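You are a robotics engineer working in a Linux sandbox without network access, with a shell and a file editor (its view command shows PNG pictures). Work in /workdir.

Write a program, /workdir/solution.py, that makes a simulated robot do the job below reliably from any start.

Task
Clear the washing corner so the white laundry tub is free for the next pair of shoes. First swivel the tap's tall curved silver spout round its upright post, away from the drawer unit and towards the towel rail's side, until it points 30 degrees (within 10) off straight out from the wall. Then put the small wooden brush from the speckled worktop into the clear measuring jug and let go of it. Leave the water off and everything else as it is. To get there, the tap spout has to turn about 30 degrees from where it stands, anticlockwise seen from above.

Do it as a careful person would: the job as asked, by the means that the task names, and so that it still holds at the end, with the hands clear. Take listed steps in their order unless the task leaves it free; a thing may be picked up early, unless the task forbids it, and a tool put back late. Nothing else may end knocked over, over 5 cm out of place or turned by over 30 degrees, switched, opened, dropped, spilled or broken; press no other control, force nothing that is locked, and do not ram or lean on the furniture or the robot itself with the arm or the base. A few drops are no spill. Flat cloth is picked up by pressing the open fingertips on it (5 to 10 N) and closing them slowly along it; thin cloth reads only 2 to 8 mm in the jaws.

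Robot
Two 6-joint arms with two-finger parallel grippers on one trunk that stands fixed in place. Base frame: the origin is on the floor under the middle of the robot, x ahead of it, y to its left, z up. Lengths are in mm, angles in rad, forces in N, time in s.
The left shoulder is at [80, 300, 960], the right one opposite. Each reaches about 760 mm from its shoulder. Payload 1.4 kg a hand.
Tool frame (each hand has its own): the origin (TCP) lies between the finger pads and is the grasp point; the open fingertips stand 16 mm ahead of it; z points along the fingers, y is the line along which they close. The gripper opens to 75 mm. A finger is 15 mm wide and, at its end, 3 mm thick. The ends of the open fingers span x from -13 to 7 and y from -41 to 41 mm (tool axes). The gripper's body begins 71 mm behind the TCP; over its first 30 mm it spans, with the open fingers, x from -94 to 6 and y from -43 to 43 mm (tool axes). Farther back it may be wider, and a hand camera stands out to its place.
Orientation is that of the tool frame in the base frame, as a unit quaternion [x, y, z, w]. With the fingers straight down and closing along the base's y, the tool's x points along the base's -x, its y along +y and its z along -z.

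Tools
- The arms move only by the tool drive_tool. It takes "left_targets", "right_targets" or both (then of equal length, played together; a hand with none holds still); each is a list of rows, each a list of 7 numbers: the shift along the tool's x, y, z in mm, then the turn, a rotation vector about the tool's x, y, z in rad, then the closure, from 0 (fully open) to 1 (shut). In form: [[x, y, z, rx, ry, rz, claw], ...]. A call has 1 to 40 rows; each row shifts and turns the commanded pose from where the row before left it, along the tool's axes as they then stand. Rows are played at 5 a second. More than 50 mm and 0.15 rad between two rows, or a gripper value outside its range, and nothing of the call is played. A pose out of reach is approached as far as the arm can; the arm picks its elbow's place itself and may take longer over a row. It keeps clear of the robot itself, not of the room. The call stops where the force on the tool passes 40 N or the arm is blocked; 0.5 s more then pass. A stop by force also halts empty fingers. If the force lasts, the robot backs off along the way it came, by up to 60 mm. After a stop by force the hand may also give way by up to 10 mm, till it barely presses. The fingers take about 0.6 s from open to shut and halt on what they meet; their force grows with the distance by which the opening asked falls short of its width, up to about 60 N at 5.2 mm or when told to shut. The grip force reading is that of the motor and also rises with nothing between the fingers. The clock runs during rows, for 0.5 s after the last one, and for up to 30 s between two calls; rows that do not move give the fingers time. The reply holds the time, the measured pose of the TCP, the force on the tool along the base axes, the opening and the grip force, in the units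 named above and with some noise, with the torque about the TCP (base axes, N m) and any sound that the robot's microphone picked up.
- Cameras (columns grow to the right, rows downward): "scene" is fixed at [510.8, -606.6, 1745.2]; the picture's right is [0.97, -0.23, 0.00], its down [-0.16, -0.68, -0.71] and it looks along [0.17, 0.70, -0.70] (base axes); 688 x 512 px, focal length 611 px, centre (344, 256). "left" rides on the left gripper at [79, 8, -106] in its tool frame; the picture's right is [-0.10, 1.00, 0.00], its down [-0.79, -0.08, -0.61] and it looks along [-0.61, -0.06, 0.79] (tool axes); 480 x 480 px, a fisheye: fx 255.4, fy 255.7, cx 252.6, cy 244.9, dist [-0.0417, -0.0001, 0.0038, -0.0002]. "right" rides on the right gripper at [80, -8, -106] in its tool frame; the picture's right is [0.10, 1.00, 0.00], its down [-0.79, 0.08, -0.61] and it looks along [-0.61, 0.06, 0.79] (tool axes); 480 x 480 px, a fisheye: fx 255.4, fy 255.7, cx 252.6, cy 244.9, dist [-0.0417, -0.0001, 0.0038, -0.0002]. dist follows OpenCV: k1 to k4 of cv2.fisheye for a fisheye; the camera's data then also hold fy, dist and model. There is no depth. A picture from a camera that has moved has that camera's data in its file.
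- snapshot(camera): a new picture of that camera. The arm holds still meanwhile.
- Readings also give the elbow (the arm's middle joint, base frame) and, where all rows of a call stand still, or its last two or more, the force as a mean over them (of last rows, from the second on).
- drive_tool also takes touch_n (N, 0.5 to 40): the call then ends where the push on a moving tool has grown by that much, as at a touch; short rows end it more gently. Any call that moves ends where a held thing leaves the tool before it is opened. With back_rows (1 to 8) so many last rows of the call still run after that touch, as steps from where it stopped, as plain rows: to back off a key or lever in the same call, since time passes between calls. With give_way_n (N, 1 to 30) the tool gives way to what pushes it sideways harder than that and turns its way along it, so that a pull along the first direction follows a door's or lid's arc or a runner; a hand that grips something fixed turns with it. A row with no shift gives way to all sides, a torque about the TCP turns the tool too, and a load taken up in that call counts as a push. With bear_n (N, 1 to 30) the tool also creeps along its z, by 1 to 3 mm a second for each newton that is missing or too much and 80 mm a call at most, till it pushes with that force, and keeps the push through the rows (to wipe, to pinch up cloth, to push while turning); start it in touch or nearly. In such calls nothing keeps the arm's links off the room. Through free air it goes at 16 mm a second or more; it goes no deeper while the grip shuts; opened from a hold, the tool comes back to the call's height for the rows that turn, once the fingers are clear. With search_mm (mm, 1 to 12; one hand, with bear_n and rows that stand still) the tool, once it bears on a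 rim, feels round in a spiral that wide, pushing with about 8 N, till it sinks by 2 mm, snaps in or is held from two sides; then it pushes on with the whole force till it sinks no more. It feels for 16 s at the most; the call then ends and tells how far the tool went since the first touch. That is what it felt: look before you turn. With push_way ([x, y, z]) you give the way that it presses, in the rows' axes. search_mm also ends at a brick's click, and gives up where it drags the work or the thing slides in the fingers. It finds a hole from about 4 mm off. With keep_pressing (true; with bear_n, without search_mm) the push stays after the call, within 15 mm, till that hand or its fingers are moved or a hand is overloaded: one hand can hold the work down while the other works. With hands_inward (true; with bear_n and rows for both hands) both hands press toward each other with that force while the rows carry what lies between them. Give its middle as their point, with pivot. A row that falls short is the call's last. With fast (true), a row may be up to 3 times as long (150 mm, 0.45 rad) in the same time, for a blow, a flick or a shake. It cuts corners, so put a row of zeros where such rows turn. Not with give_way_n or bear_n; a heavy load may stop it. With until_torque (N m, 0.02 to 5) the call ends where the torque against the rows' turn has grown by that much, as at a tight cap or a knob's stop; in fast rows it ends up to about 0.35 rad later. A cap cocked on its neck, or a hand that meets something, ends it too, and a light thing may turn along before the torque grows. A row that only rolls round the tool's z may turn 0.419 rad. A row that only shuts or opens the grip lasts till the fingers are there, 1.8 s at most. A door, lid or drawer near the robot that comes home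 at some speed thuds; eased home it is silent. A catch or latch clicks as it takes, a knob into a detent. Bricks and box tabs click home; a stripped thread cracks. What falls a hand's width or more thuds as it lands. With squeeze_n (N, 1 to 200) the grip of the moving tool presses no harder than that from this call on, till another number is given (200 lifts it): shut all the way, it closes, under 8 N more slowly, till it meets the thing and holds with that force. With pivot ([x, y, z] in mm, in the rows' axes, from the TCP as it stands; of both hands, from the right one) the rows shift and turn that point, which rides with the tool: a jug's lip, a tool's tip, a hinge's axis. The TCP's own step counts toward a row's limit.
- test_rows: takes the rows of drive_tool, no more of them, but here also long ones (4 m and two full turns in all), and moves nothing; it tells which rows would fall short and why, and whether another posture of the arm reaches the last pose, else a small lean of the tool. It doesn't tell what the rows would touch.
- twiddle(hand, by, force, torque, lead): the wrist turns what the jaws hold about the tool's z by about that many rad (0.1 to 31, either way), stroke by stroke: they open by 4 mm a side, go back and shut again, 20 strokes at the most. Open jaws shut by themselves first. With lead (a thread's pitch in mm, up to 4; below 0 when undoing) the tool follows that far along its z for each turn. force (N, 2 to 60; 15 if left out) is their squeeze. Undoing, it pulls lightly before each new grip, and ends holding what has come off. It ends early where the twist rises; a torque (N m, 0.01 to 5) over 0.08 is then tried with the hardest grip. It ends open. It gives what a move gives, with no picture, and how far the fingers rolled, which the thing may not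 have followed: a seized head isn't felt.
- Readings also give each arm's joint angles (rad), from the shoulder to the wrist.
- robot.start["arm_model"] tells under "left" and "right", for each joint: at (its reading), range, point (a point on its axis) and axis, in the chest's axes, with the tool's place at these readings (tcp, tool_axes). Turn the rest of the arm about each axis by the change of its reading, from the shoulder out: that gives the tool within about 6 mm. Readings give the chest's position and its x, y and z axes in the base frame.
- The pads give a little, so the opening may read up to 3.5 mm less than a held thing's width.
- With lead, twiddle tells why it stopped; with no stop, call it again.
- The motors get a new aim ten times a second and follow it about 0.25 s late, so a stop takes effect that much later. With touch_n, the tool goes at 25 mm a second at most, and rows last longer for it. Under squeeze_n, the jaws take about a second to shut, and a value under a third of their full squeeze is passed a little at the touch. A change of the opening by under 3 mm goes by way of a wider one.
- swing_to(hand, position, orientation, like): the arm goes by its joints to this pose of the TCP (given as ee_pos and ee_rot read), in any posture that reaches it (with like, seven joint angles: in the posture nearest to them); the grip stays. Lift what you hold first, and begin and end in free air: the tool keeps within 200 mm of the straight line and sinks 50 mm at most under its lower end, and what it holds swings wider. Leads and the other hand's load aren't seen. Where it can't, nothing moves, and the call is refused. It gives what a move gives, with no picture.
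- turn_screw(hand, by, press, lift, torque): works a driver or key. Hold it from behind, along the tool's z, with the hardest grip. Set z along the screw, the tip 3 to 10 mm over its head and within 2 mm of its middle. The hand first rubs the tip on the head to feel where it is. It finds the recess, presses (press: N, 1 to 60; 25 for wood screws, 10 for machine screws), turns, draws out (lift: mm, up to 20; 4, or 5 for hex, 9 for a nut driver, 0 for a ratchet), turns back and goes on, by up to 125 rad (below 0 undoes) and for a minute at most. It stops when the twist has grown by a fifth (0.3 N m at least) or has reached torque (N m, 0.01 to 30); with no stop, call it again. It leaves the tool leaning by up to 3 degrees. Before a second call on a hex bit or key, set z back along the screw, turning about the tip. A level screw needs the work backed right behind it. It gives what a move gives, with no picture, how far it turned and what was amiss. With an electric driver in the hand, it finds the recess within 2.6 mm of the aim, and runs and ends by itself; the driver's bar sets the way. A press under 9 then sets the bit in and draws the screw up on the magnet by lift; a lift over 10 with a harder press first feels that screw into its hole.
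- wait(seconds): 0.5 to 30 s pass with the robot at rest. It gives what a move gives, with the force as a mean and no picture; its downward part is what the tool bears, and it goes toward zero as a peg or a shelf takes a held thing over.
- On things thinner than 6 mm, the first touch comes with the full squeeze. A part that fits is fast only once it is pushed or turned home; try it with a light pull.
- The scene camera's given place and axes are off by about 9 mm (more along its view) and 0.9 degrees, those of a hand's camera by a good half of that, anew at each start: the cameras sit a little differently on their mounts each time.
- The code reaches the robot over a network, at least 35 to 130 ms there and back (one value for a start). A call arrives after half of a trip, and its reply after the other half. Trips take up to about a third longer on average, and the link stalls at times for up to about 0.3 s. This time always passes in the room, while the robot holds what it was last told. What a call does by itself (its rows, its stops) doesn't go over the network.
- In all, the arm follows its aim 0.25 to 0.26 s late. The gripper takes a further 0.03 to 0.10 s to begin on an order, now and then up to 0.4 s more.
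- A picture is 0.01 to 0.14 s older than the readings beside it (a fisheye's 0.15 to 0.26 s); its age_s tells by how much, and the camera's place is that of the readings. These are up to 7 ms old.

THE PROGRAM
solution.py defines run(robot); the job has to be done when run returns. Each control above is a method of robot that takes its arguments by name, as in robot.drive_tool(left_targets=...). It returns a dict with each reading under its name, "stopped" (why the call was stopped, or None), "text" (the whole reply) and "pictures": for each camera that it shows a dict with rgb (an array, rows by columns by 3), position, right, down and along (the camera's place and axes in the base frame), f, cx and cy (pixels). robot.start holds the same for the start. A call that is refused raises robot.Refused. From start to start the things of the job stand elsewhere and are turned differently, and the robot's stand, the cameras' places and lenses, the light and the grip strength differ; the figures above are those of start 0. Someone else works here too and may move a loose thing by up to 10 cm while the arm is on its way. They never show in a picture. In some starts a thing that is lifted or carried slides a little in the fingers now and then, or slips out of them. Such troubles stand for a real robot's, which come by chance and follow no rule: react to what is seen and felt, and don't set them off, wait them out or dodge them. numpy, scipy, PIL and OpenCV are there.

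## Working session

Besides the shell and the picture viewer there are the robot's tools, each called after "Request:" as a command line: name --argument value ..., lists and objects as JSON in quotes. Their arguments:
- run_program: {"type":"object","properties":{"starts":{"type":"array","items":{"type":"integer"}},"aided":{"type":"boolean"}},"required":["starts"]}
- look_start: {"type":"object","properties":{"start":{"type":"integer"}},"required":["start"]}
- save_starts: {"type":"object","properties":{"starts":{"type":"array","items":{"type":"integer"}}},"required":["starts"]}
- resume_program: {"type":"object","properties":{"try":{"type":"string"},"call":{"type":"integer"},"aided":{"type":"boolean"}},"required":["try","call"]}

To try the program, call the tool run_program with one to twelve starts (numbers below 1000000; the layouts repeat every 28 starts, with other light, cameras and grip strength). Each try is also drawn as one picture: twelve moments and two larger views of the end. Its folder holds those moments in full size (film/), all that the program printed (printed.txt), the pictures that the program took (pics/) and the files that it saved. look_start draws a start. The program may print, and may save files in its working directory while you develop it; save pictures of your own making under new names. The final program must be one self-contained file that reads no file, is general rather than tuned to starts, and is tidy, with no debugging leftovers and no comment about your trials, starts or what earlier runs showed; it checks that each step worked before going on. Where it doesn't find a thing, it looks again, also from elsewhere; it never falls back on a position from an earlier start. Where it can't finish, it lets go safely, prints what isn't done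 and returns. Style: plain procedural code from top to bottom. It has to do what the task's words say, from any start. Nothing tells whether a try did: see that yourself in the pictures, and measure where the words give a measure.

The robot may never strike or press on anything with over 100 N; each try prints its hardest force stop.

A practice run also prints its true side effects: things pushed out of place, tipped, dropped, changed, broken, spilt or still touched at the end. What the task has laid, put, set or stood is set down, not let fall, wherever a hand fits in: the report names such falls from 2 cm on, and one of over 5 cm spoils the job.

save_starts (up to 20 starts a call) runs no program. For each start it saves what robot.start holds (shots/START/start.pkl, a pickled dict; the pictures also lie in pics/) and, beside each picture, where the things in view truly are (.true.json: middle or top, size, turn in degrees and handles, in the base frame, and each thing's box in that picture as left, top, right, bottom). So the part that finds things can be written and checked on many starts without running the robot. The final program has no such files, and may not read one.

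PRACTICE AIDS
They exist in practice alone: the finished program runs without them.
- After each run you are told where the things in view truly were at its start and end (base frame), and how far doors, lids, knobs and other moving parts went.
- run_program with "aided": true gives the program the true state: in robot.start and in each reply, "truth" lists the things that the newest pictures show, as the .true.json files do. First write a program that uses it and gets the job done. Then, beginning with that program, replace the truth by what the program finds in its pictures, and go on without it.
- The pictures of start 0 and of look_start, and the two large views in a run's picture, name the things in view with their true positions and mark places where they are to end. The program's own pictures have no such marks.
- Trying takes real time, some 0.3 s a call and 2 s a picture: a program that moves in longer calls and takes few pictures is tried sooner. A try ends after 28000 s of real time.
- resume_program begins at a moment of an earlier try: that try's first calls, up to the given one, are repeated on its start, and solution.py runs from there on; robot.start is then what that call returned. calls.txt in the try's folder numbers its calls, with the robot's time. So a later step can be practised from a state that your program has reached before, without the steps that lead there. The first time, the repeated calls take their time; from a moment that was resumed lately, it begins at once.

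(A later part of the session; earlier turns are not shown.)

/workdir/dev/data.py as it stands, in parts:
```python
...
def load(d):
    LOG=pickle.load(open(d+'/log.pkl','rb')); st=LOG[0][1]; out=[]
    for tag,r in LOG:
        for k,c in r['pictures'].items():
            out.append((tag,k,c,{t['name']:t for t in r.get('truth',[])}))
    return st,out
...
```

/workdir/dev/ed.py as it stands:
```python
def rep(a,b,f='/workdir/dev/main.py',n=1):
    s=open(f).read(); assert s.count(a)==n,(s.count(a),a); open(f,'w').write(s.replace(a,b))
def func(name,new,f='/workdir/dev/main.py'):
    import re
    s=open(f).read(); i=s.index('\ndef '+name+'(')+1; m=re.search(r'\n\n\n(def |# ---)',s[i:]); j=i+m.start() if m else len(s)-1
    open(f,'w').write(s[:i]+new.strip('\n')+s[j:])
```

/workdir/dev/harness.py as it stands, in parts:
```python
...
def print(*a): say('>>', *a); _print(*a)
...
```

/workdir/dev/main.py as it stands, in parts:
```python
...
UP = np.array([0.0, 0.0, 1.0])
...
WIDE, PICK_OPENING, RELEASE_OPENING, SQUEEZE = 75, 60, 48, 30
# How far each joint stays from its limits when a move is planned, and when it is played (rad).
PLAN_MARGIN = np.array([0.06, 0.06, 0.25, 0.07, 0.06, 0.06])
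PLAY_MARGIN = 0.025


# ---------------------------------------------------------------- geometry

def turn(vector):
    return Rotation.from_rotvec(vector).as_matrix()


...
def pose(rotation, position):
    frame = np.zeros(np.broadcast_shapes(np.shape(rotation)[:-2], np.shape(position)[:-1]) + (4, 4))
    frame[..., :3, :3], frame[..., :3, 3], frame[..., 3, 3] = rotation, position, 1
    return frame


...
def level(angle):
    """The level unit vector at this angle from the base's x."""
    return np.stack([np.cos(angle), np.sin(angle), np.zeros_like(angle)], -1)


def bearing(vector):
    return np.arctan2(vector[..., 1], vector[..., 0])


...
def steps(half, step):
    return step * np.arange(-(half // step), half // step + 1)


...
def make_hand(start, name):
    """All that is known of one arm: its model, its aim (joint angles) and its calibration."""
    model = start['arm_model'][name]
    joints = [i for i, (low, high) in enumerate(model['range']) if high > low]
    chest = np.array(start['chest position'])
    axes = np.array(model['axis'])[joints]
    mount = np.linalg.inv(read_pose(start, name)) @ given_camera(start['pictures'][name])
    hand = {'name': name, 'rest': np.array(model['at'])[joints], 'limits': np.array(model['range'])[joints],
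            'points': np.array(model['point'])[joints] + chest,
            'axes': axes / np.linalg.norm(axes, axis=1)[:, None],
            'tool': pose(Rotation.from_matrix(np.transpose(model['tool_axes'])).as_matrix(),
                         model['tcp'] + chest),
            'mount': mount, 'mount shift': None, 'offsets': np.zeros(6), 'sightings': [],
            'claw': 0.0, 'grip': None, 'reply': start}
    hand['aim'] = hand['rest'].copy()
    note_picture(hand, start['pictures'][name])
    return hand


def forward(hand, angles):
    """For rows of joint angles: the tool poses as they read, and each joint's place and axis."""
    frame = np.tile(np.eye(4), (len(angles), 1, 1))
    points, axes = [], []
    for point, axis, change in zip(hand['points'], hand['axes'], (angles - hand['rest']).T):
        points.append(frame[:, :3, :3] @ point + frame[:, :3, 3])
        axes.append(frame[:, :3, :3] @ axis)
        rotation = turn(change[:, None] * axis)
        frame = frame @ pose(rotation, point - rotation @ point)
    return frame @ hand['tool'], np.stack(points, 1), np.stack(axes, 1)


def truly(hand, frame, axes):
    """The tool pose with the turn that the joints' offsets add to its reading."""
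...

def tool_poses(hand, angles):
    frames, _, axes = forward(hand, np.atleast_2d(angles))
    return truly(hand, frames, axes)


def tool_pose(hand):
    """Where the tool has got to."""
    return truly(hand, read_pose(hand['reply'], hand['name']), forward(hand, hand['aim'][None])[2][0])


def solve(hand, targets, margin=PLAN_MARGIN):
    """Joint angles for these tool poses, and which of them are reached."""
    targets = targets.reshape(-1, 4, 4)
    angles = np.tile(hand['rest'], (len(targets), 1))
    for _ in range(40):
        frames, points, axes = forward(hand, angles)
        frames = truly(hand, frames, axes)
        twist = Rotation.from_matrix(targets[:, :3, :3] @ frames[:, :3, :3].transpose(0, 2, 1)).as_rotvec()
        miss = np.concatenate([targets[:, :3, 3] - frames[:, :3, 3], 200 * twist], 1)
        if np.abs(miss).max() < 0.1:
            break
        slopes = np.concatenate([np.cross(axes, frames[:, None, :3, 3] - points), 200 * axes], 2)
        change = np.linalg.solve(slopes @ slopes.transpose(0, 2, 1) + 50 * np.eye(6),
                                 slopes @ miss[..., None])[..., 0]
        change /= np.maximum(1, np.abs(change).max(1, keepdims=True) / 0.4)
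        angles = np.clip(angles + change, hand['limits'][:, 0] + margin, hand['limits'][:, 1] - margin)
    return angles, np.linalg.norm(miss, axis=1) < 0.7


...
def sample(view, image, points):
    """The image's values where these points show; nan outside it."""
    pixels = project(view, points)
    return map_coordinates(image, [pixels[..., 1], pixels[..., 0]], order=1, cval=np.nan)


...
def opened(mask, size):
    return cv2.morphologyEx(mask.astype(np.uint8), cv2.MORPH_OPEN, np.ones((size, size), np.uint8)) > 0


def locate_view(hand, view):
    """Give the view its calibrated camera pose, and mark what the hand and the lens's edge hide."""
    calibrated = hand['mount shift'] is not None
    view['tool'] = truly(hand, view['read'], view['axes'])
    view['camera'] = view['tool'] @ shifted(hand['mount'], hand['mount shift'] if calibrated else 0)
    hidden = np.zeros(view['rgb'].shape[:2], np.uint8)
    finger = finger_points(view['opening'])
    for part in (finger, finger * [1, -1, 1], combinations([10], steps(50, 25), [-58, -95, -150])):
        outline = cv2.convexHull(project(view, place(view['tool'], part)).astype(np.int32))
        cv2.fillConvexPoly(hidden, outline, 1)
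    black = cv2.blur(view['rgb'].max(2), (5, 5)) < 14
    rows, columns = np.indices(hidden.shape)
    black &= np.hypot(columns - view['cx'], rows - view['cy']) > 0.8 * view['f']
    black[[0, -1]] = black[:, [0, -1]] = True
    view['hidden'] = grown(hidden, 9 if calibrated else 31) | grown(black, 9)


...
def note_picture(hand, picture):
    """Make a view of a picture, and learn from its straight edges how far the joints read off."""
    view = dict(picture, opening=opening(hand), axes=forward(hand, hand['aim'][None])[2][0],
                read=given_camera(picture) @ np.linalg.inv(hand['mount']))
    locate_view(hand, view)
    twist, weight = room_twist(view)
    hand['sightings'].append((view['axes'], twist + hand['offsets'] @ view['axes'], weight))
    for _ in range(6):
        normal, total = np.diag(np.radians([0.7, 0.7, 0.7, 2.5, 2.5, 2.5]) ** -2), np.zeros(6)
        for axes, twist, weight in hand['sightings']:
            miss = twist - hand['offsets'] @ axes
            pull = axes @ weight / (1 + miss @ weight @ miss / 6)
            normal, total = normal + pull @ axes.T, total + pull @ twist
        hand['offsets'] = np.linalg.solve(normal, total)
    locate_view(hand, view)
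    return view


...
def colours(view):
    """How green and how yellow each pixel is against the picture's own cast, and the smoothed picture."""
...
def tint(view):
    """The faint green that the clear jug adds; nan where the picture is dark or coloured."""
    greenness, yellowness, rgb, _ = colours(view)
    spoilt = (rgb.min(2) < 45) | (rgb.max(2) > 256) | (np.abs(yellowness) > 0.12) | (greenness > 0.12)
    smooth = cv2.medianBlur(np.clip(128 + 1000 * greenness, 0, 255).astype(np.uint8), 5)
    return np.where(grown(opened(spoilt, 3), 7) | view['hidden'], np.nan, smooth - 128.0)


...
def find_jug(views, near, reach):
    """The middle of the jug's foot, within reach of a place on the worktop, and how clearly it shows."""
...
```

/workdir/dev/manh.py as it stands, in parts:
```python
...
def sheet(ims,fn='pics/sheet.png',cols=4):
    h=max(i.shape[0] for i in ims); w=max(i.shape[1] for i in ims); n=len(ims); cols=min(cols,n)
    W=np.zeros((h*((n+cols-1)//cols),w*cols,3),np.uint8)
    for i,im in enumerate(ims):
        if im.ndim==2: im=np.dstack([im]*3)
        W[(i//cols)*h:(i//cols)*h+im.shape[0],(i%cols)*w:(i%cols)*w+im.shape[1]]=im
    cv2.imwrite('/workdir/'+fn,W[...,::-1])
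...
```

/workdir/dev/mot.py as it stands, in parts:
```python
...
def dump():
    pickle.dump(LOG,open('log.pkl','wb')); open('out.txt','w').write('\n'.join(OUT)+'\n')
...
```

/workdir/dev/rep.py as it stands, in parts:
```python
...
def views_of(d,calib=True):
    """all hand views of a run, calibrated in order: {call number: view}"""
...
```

View /workdir/pics/sheet.png

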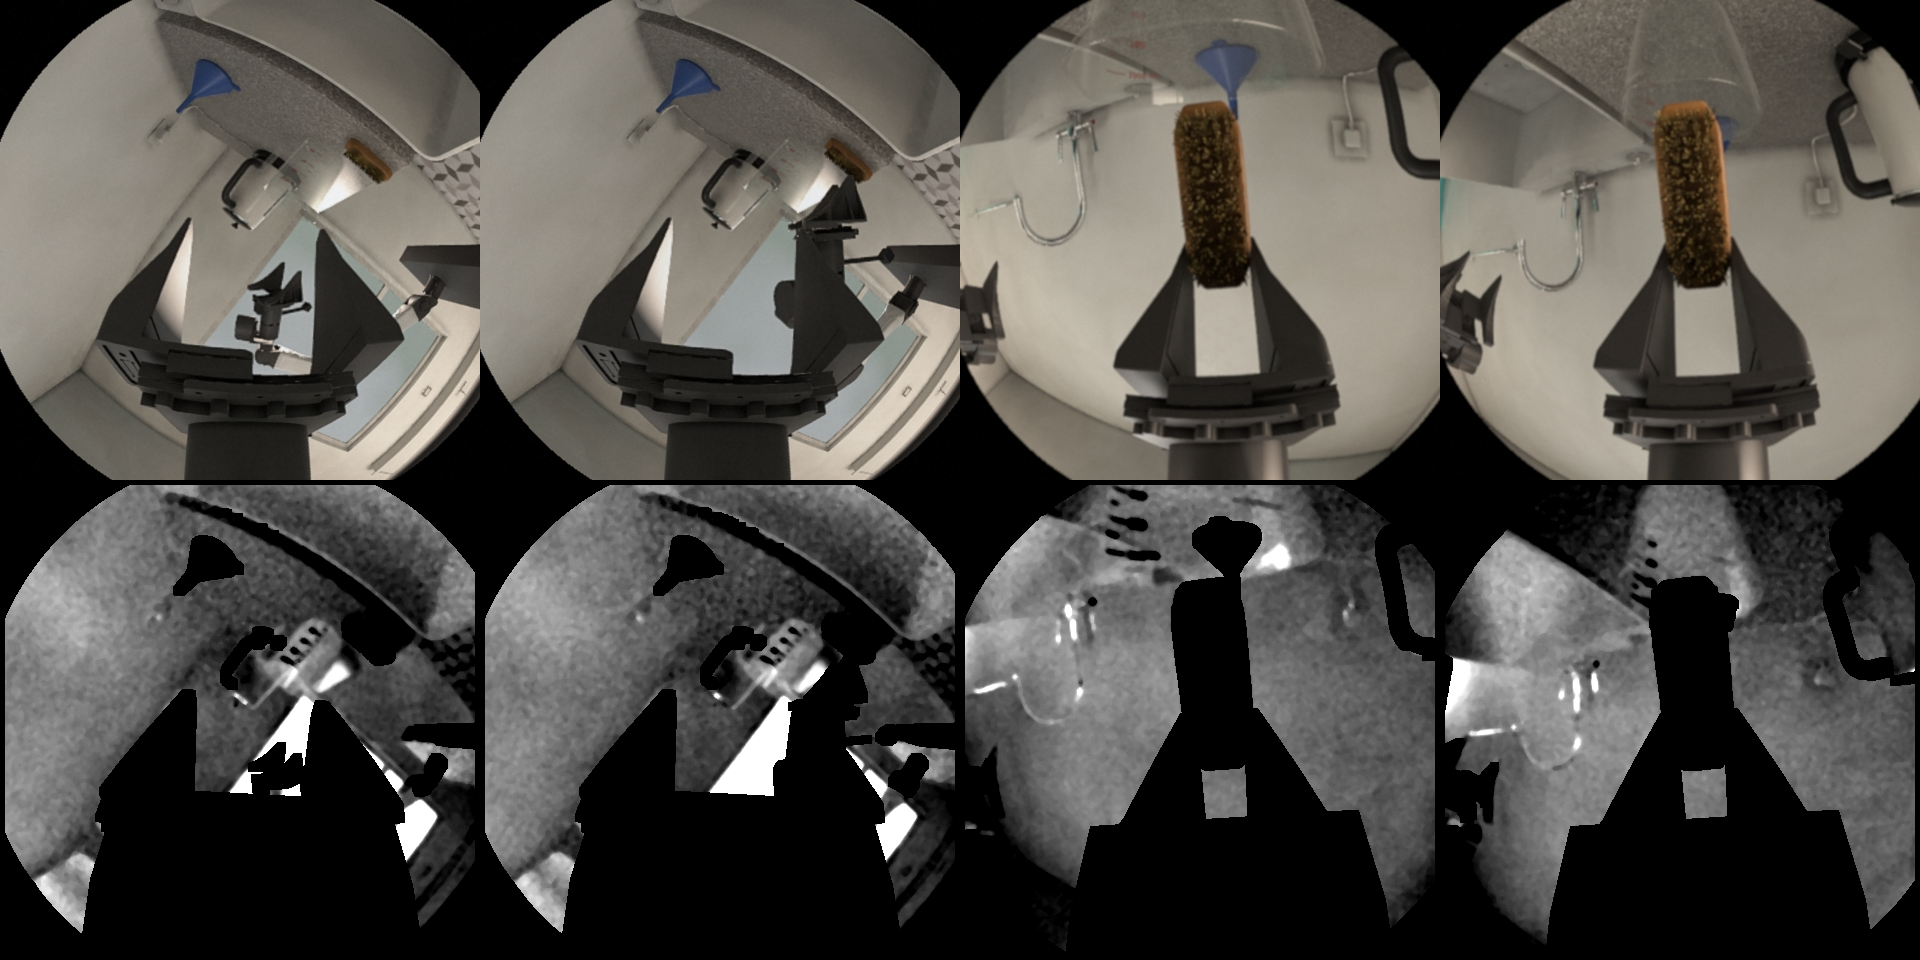

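```bash
cd /workdir/dev; cat > t25.py <<'E'
from rep import *
ims=[]
for s in (0,1,2,3,4,5,6,7,8,9,10,11):
    st=pickle.load(open(f'/workdir/shots/{s}/start.pkl','rb')); c=st['pictures']['scene']; print(s,np.round(c['position']),np.round(c['along'],2),c['f'],c['rgb'].shape, c.get('dist'))
    ims.append(cv2.resize(c['rgb'],(480,357)))
sheet(ims)
E
rm -f ../pics/sheet.png; python t25.py
```

```text
0 [ 511. -607. 1745.] [ 0.2  0.7 -0.7] 611.0 (512, 688, 3) None
1 [ 226. -627. 2115.] [ 0.3  0.5 -0.8] 683.6 (512, 688, 3) None
2 [ 286. -632. 1642.] [ 0.4  0.6 -0.7] 481.8 (512, 688, 3) None
3 [  70. -552. 1614.] [ 0.6  0.5 -0.6] 517.9 (512, 688, 3) None
4 [ 138. -446. 1703.] [ 0.6  0.6 -0.6] 634.3 (512, 688, 3) None
5 [ 856.  558. 1745.] [-0.3 -0.6 -0.7] 509.6 (512, 688, 3) None
6 [ 204. -645. 1584.] [ 0.4  0.7 -0.6] 486.6 (512, 688, 3) None
7 [ 258. -510. 1799.] [ 0.4  0.5 -0.8] 550.2 (512, 688, 3) None
8 [ 880. -668. 1586.] [-0.3  0.8 -0.6] 607.1 (512, 688, 3) None
9 [ 211.  551. 1680.] [ 0.4 -0.6 -0.7] 445.8 (512, 688, 3) None
10 [ 573. -558. 1811.] [ 0.1  0.7 -0.7] 669.0 (512, 688, 3) None
11 [ 113. -503. 1698.] [ 0.5  0.5 -0.7] 537.2 (512, 688, 3) None
```

View /workdir/pics/sheet.png

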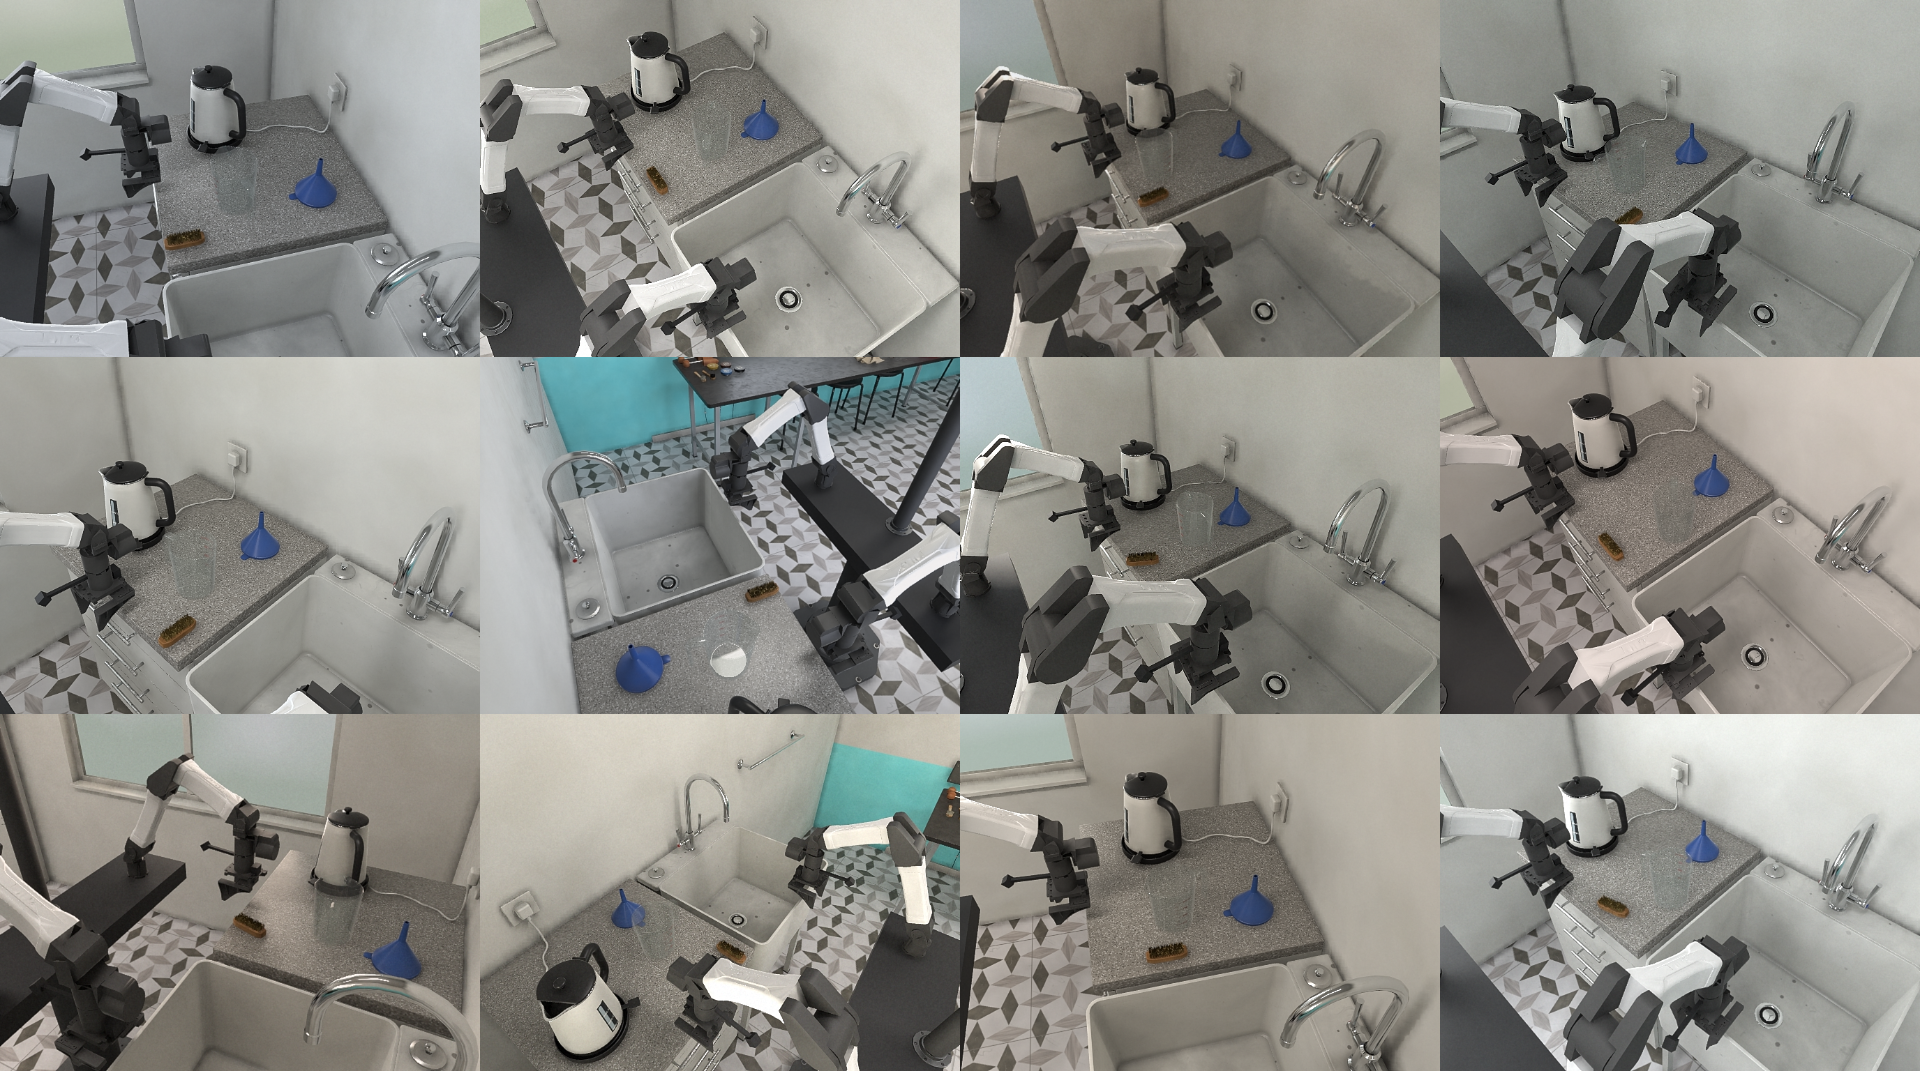

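```bash
cd /workdir/dev; cat > t26.py <<'E'
from rep import *
import sys
for d in sys.argv[1:]:
    V,H,L=views_of(d); ref=None; out=[]
    for i,(n,k,r) in enumerate(L):
        if n=='drive_tool' and 'right_targets' in k: ref=None
        if i in V and V[i]['hand']=='right' and i>24 and 'measuring jug' in V[i]['truth']:
            v=V[i]; t=v['truth']['measuring jug']; a=np.radians(t['yaw']); foot=np.r_[np.array(t['centre'][:2])-14.4*np.array([np.cos(a),np.sin(a)]),870]
            if ref is not None:
                w=dict(v,tint=tint(v)-ref[0]); f,s=find_jug([w],ref[1],130)
                w2=dict(v,tint=ref[0]-tint(v)); s2=find_jug([w2],ref[1],0)[1]
                out.append('%d:%.1f/%.1f%s'%(i,s,s2,'*%d'%np.linalg.norm(foot-ref[1]) if np.linalg.norm(foot-ref[1])>5 else ''))
            ref=(tint(v),foot)
    print(d,*out)
E
python t26.py ../runs/009_start2 ../runs/009_start7 ../runs/009_start18 ../runs/009_start10 ../runs/008_start0
```

```text
../runs/009_start2 33:2.2/0.6 58:3.1/0.6 70:3.4/2.4 75:1.6/1.0 80:2.0/0.9 85:2.3/1.5 106:1.7/-0.2 117:3.3/3.7 122:1.6/1.1 127:1.6/1.4 130:1.9/1.1 133:2.0/1.0 153:4.7/2.5 165:3.9/3.9 170:1.4/1.1 175:1.0/0.9 180:2.4/0.8 200:2.5/1.4 211:3.1/1.4 216:1.1/1.1 221:1.8/0.5 226:1.6/0.8 247:2.8/0.5 258:3.5/2.0 263:1.6/1.1 268:1.2/1.6 271:2.1/0.9 274:1.2/1.3 295:2.1/1.1 307:2.6/2.4 312:1.7/1.4 317:1.4/0.8 320:1.5/0.8 323:1.7/1.3 343:1.8/0.7 355:4.0/2.5 360:2.1/1.0 365:1.4/0.8 370:1.2/1.2
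../runs/009_start7 33:1.9/1.3 45:1.9/2.4 50:1.5/1.0 55:1.1/1.1 60:1.7/1.0 81:2.0/0.7 93:4.7/4.1 98:1.3/1.1 103:1.3/1.0 108:1.9/0.7 129:4.6/4.7 140:1.1/0.9 145:1.3/0.9 148:14.2/15.9*63 175:1.9/2.7 186:1.8/1.3 191:1.6/0.9 196:1.2/1.7 201:1.2/0.8 221:2.3/2.8 232:2.0/1.2 237:1.1/0.7 242:1.2/0.9 247:1.5/1.2 267:1.6/1.4 278:1.7/2.5 283:1.4/0.9 288:1.9/1.1 293:1.1/0.7 313:2.1/1.4 324:1.4/2.1 329:1.0/0.8 334:0.9/1.4 339:1.1/1.1 359:1.1/0.9 370:1.5/1.1 375:1.7/1.3 380:1.6/1.2 385:1.3/1.8
../runs/009_start18 33:1.1/1.3 58:1.3/0.8 73:2.4/1.4 88:2.9/1.6 103:1.3/0.6 118:2.4/0.9 130:2.7/1.2 133:1.1/0.8
../runs/009_start10 33:5.5/1.9 59:3.1/4.0 71:2.5/2.1 74:2.4/1.1
../runs/008_start0 33:10.4/9.0 59:1.5/1.9 71:1.9/2.1 74:2.4/1.4
```

```bash
cd /workdir/dev; cat > t27.py <<'E'
from rep import *
ims=[]
for d,a,b in (('008_start0',29,33),('009_start10',29,33),('009_start7',125,129)):
    V,H,L=views_of('../runs/'+d)
    g=lambda t:np.nan_to_num(np.clip(100+4*t,0,255)).astype(np.uint8)
    ims+=[V[a]['rgb'],V[b]['rgb'],g(tint(V[b])),g(tint(V[b])-tint(V[a]))]
sheet(ims)
E
rm -f ../pics/sheet.png; python t27.py
```

```text
(no output)
```

View /workdir/pics/sheet.png

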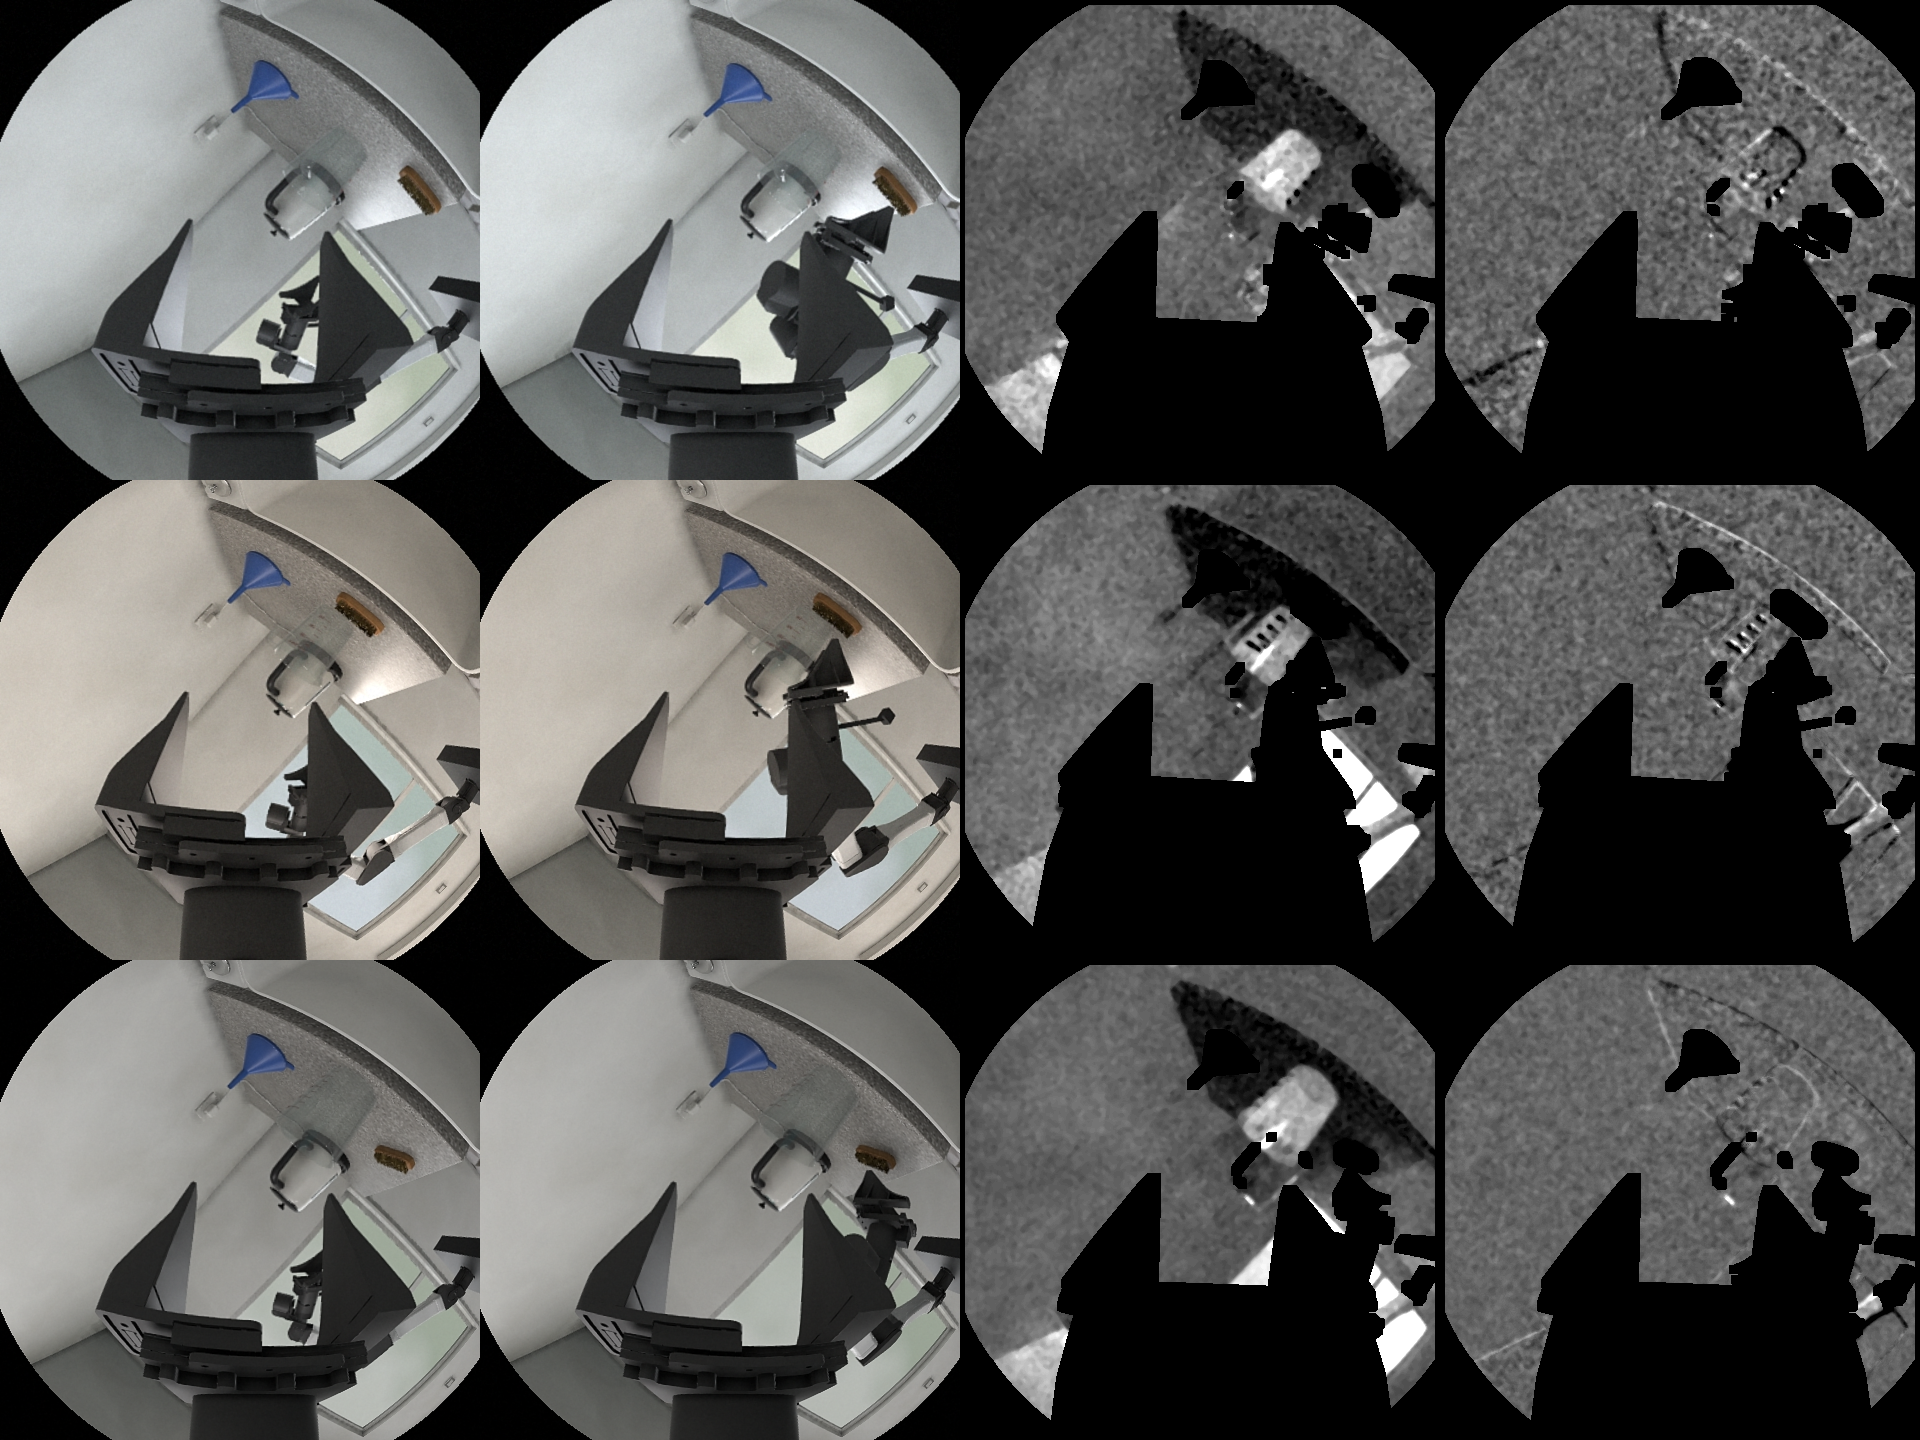

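```bash
cd /workdir/dev; cat > t26.py <<'E'
from rep import *
import sys
def patch(v,foot):
    across=level(bearing(foot-v['camera'][:3,3])+np.pi/2)
    pts=foot+steps(70,2)[:,None,None]*across+np.arange(-40,150,2)[:,None]*UP
    return sample(v,v['t'],pts)
for d in sys.argv[1:]:
    V,H,L=views_of(d); ref=None; out=[]; syn=[]
    for i,(n,k,r) in enumerate(L):
        if n=='drive_tool' and 'right_targets' in k: ref=None
        if i in V and V[i]['hand']=='right' and i>24 and 'measuring jug' in V[i]['truth']:
            v=V[i]; locate_view(H['right'],v); v['t']=tint(v); t=v['truth']['measuring jug']; a=np.radians(t['yaw']); foot=np.r_[np.array(t['centre'][:2])-14.4*np.array([np.cos(a),np.sin(a)]),870]
            if ref is not None:
                df=patch(v,ref[1])-patch(ref[0],ref[1])
                c=(opened(df>10,5)|opened(df<-10,5)).mean()*100
                out.append('%.0f%s'%(c,'*%d'%np.linalg.norm(foot-ref[1]) if np.linalg.norm(foot-ref[1])>5 else ''))
                if len(syn)<4:
                    for sh in ([20,0,0],[-20,0,0],[0,30,0],[0,-30,0]):
                        df=patch(v,ref[1]+sh)-patch(ref[0],ref[1]); syn.append('%.0f'%((opened(df>10,5)|opened(df<-10,5)).mean()*100))
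            ref=(v,foot)
    print(d,*out,'| syn',*syn)
E
python t26.py ../runs/009_start2 ../runs/009_start7 ../runs/009_start18 ../runs/009_start10 ../runs/008_start0
```

```text
../runs/009_start2 0 3 5 0 0 0 3 9 0 0 0 0 6 7 0 0 0 2 5 0 0 0 2 5 0 0 0 0 5 8 0 0 0 0 1 8 0 0 0 | syn 31 31 16 20
../runs/009_start7 0 0 0 0 0 0 0 0 0 0 0 0 0 52*63 0 0 0 0 0 0 0 0 0 0 0 0 0 0 0 0 0 0 0 0 0 0 0 0 0 | syn 33 33 18 19
../runs/009_start18 0 0 1 0 1 0 2 0 | syn 11 11 4 3
../runs/009_start10 0 0 0 0 | syn 36 25 12 17
../runs/008_start0 2 0 1 1 | syn 35 39 19 17
```

```bash
cd /workdir/dev; cp main.py main_v1.py; cat > p1.py <<'E'
from ed import *
rep("""# How far each joint stays from its limits when a move is planned, and when it is played (rad).
PLAN_MARGIN = np.array([0.06, 0.06, 0.25, 0.07, 0.06, 0.06])
PLAY_MARGIN = 0.025
""","""# How far each joint stays from its limits when a move is planned, and when it is played (rad).
PLAN_MARGIN = np.array([0.06, 0.06, 0.1, 0.07, 0.06, 0.06])
PLAY_MARGIN = 0.025
# The elbow's lower limit (rad), well short of the stretched arm, whose elbow may bend either way.
LEAST_ELBOW = 0.4
""")
rep("""    hand['aim'] = hand['rest'].copy()
""","""    hand['aim'] = hand['rest'].copy()
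    hand['limits'][2, 0] = LEAST_ELBOW
    hand['rest slopes'] = forward(hand, hand['rest'][None])[1][0]
""")
func('forward','''
def forward(hand, angles):
    """For rows of joint angles: the tool poses as they read, and how each joint shifts and turns them."""
    frame = np.tile(np.eye(4), (len(angles), 1, 1))
    points, axes = [], []
    for point, axis, change in zip(hand['points'], hand['axes'], (angles - hand['rest']).T):
        points.append(frame[:, :3, :3] @ point + frame[:, :3, 3])
        axes.append(frame[:, :3, :3] @ axis)
        rotation = turn(change[:, None] * axis)
        frame = frame @ pose(rotation, point - rotation @ point)
    frame, points, axes = frame @ hand['tool'], np.stack(points, 1), np.stack(axes, 1)
    return frame, np.concatenate([np.cross(axes, frame[:, None, :3, 3] - points), axes], 2)
''')
func('truly','''
def truly(hand, frame, slopes):
    """The tool pose with what the joints' offsets add to its reading; at rest they only turn it."""
    shift = hand['offsets'] @ (slopes - hand['rest slopes'])[..., :3]
    return pose(turn(hand['offsets'] @ slopes[..., 3:]) @ frame[..., :3, :3], frame[..., :3, 3] + shift)
''')
func('tool_poses','''
def tool_poses(hand, angles):
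    return truly(hand, *forward(hand, np.atleast_2d(angles)))
''')
rep("forward(hand, hand['aim'][None])[2][0])\n","forward(hand, hand['aim'][None])[1][0])\n")
rep("""        frames, points, axes = forward(hand, angles)
        frames = truly(hand, frames, axes)
""","""        frames, slopes = forward(hand, angles)
        frames = truly(hand, frames, slopes)
""")
rep("""        slopes = np.concatenate([np.cross(axes, frames[:, None, :3, 3] - points), 200 * axes], 2)
""","""        slopes = slopes * [1, 1, 1, 200, 200, 200]
""")
rep("view['read'], view['axes'])","view['read'], view['slopes'])")
rep("axes=forward(hand, hand['aim'][None])[2][0],","slopes=forward(hand, hand['aim'][None])[1][0],")
rep("""    hand['sightings'].append((view['axes'], twist + hand['offsets'] @ view['axes'], weight))
""","""    axes = view['slopes'][:, 3:]
    hand['sightings'].append((axes, twist + hand['offsets'] @ axes, weight))
""")
E
python p1.py; cat > t28.py <<'E'
from rep import *
import sys,os
G=[]
for d in ('009_start7','009_start2','009_start18','009_start10','008_start0'):
    V,H,L=views_of('../runs/'+d)
    for v in V.values(): locate_view(H[v['hand']],v)
    pickle.dump((V,H),open(f'/tmp/{d}.pkl','wb'))
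    ks=[i for i in V if V[i]['hand']=='left' and 20<V[i]['opening']<42]; print(d,ks)
E
python t28.py
```

```text
009_start7 [41, 44, 47, 49, 52, 54, 57, 59, 62, 89, 92, 95, 97, 100, 102, 105, 107, 110, 136, 139, 142, 144, 147, 150, 154, 182, 185, 188, 190, 193, 195, 198, 200, 203, 228, 231, 234, 236, 239, 241, 244, 246, 249, 274, 277, 280, 282, 285, 287, 290, 292, 295, 320, 323, 326, 328, 331, 333, 336, 338, 341, 366, 369, 372, 374, 377, 379, 382, 384, 387]
009_start2 [40, 66, 69, 72, 74, 77, 79, 82, 84, 87, 113, 116, 119, 121, 124, 126, 129, 132, 135, 161, 164, 167, 169, 172, 174, 177, 179, 182, 207, 210, 213, 215, 218, 220, 223, 225, 228, 254, 257, 260, 262, 265, 267, 270, 273, 276, 303, 306, 309, 311, 314, 316, 319, 322, 325, 351, 354, 357, 359, 362, 364, 367, 369, 372]
009_start18 [39, 126, 129, 132]
009_start10 [41, 67, 70, 73]
008_start0 [41, 67, 70, 73]
```

```bash
cd /workdir/dev; cat > t29.py <<'E'
from rep import *
ims=[]
for d,ks in (('009_start7',(41,47)),('009_start2',(66,72)),('009_start18',(126,132)),('009_start10',(67,73)),('008_start0',(67,73))):
    V,H=pickle.load(open(f'/tmp/{d}.pkl','rb'))
    for i in ks:
        v=V[i]; greenness, yellowness, rgb, plain = colours(v)
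        yellow = rgb[..., :2].mean(2)
        excess = (yellow - np.median((yellow / rgb[..., 2])[plain]) * rgb[..., 2])/np.median(rgb[plain])
        a=(yellowness > 0.17) & (greenness < 0.05) & (excess > 0.09)
        b=(yellowness > 0.25) & (greenness < 0.05) & (excess > 0.025)
        im=v['rgb'].copy(); m=np.dstack([a*255,b*255,v['hidden']*120]).astype(np.uint8)
        c=lambda x:cv2.resize(x[60:310,180:330],None,fx=1.6,fy=1.6,interpolation=cv2.INTER_NEAREST)
        ims+=[c(im),c(m)]
sheet(ims,cols=8)
E
rm -f ../pics/sheet.png; python t29.py
```

```text
(no output)
```

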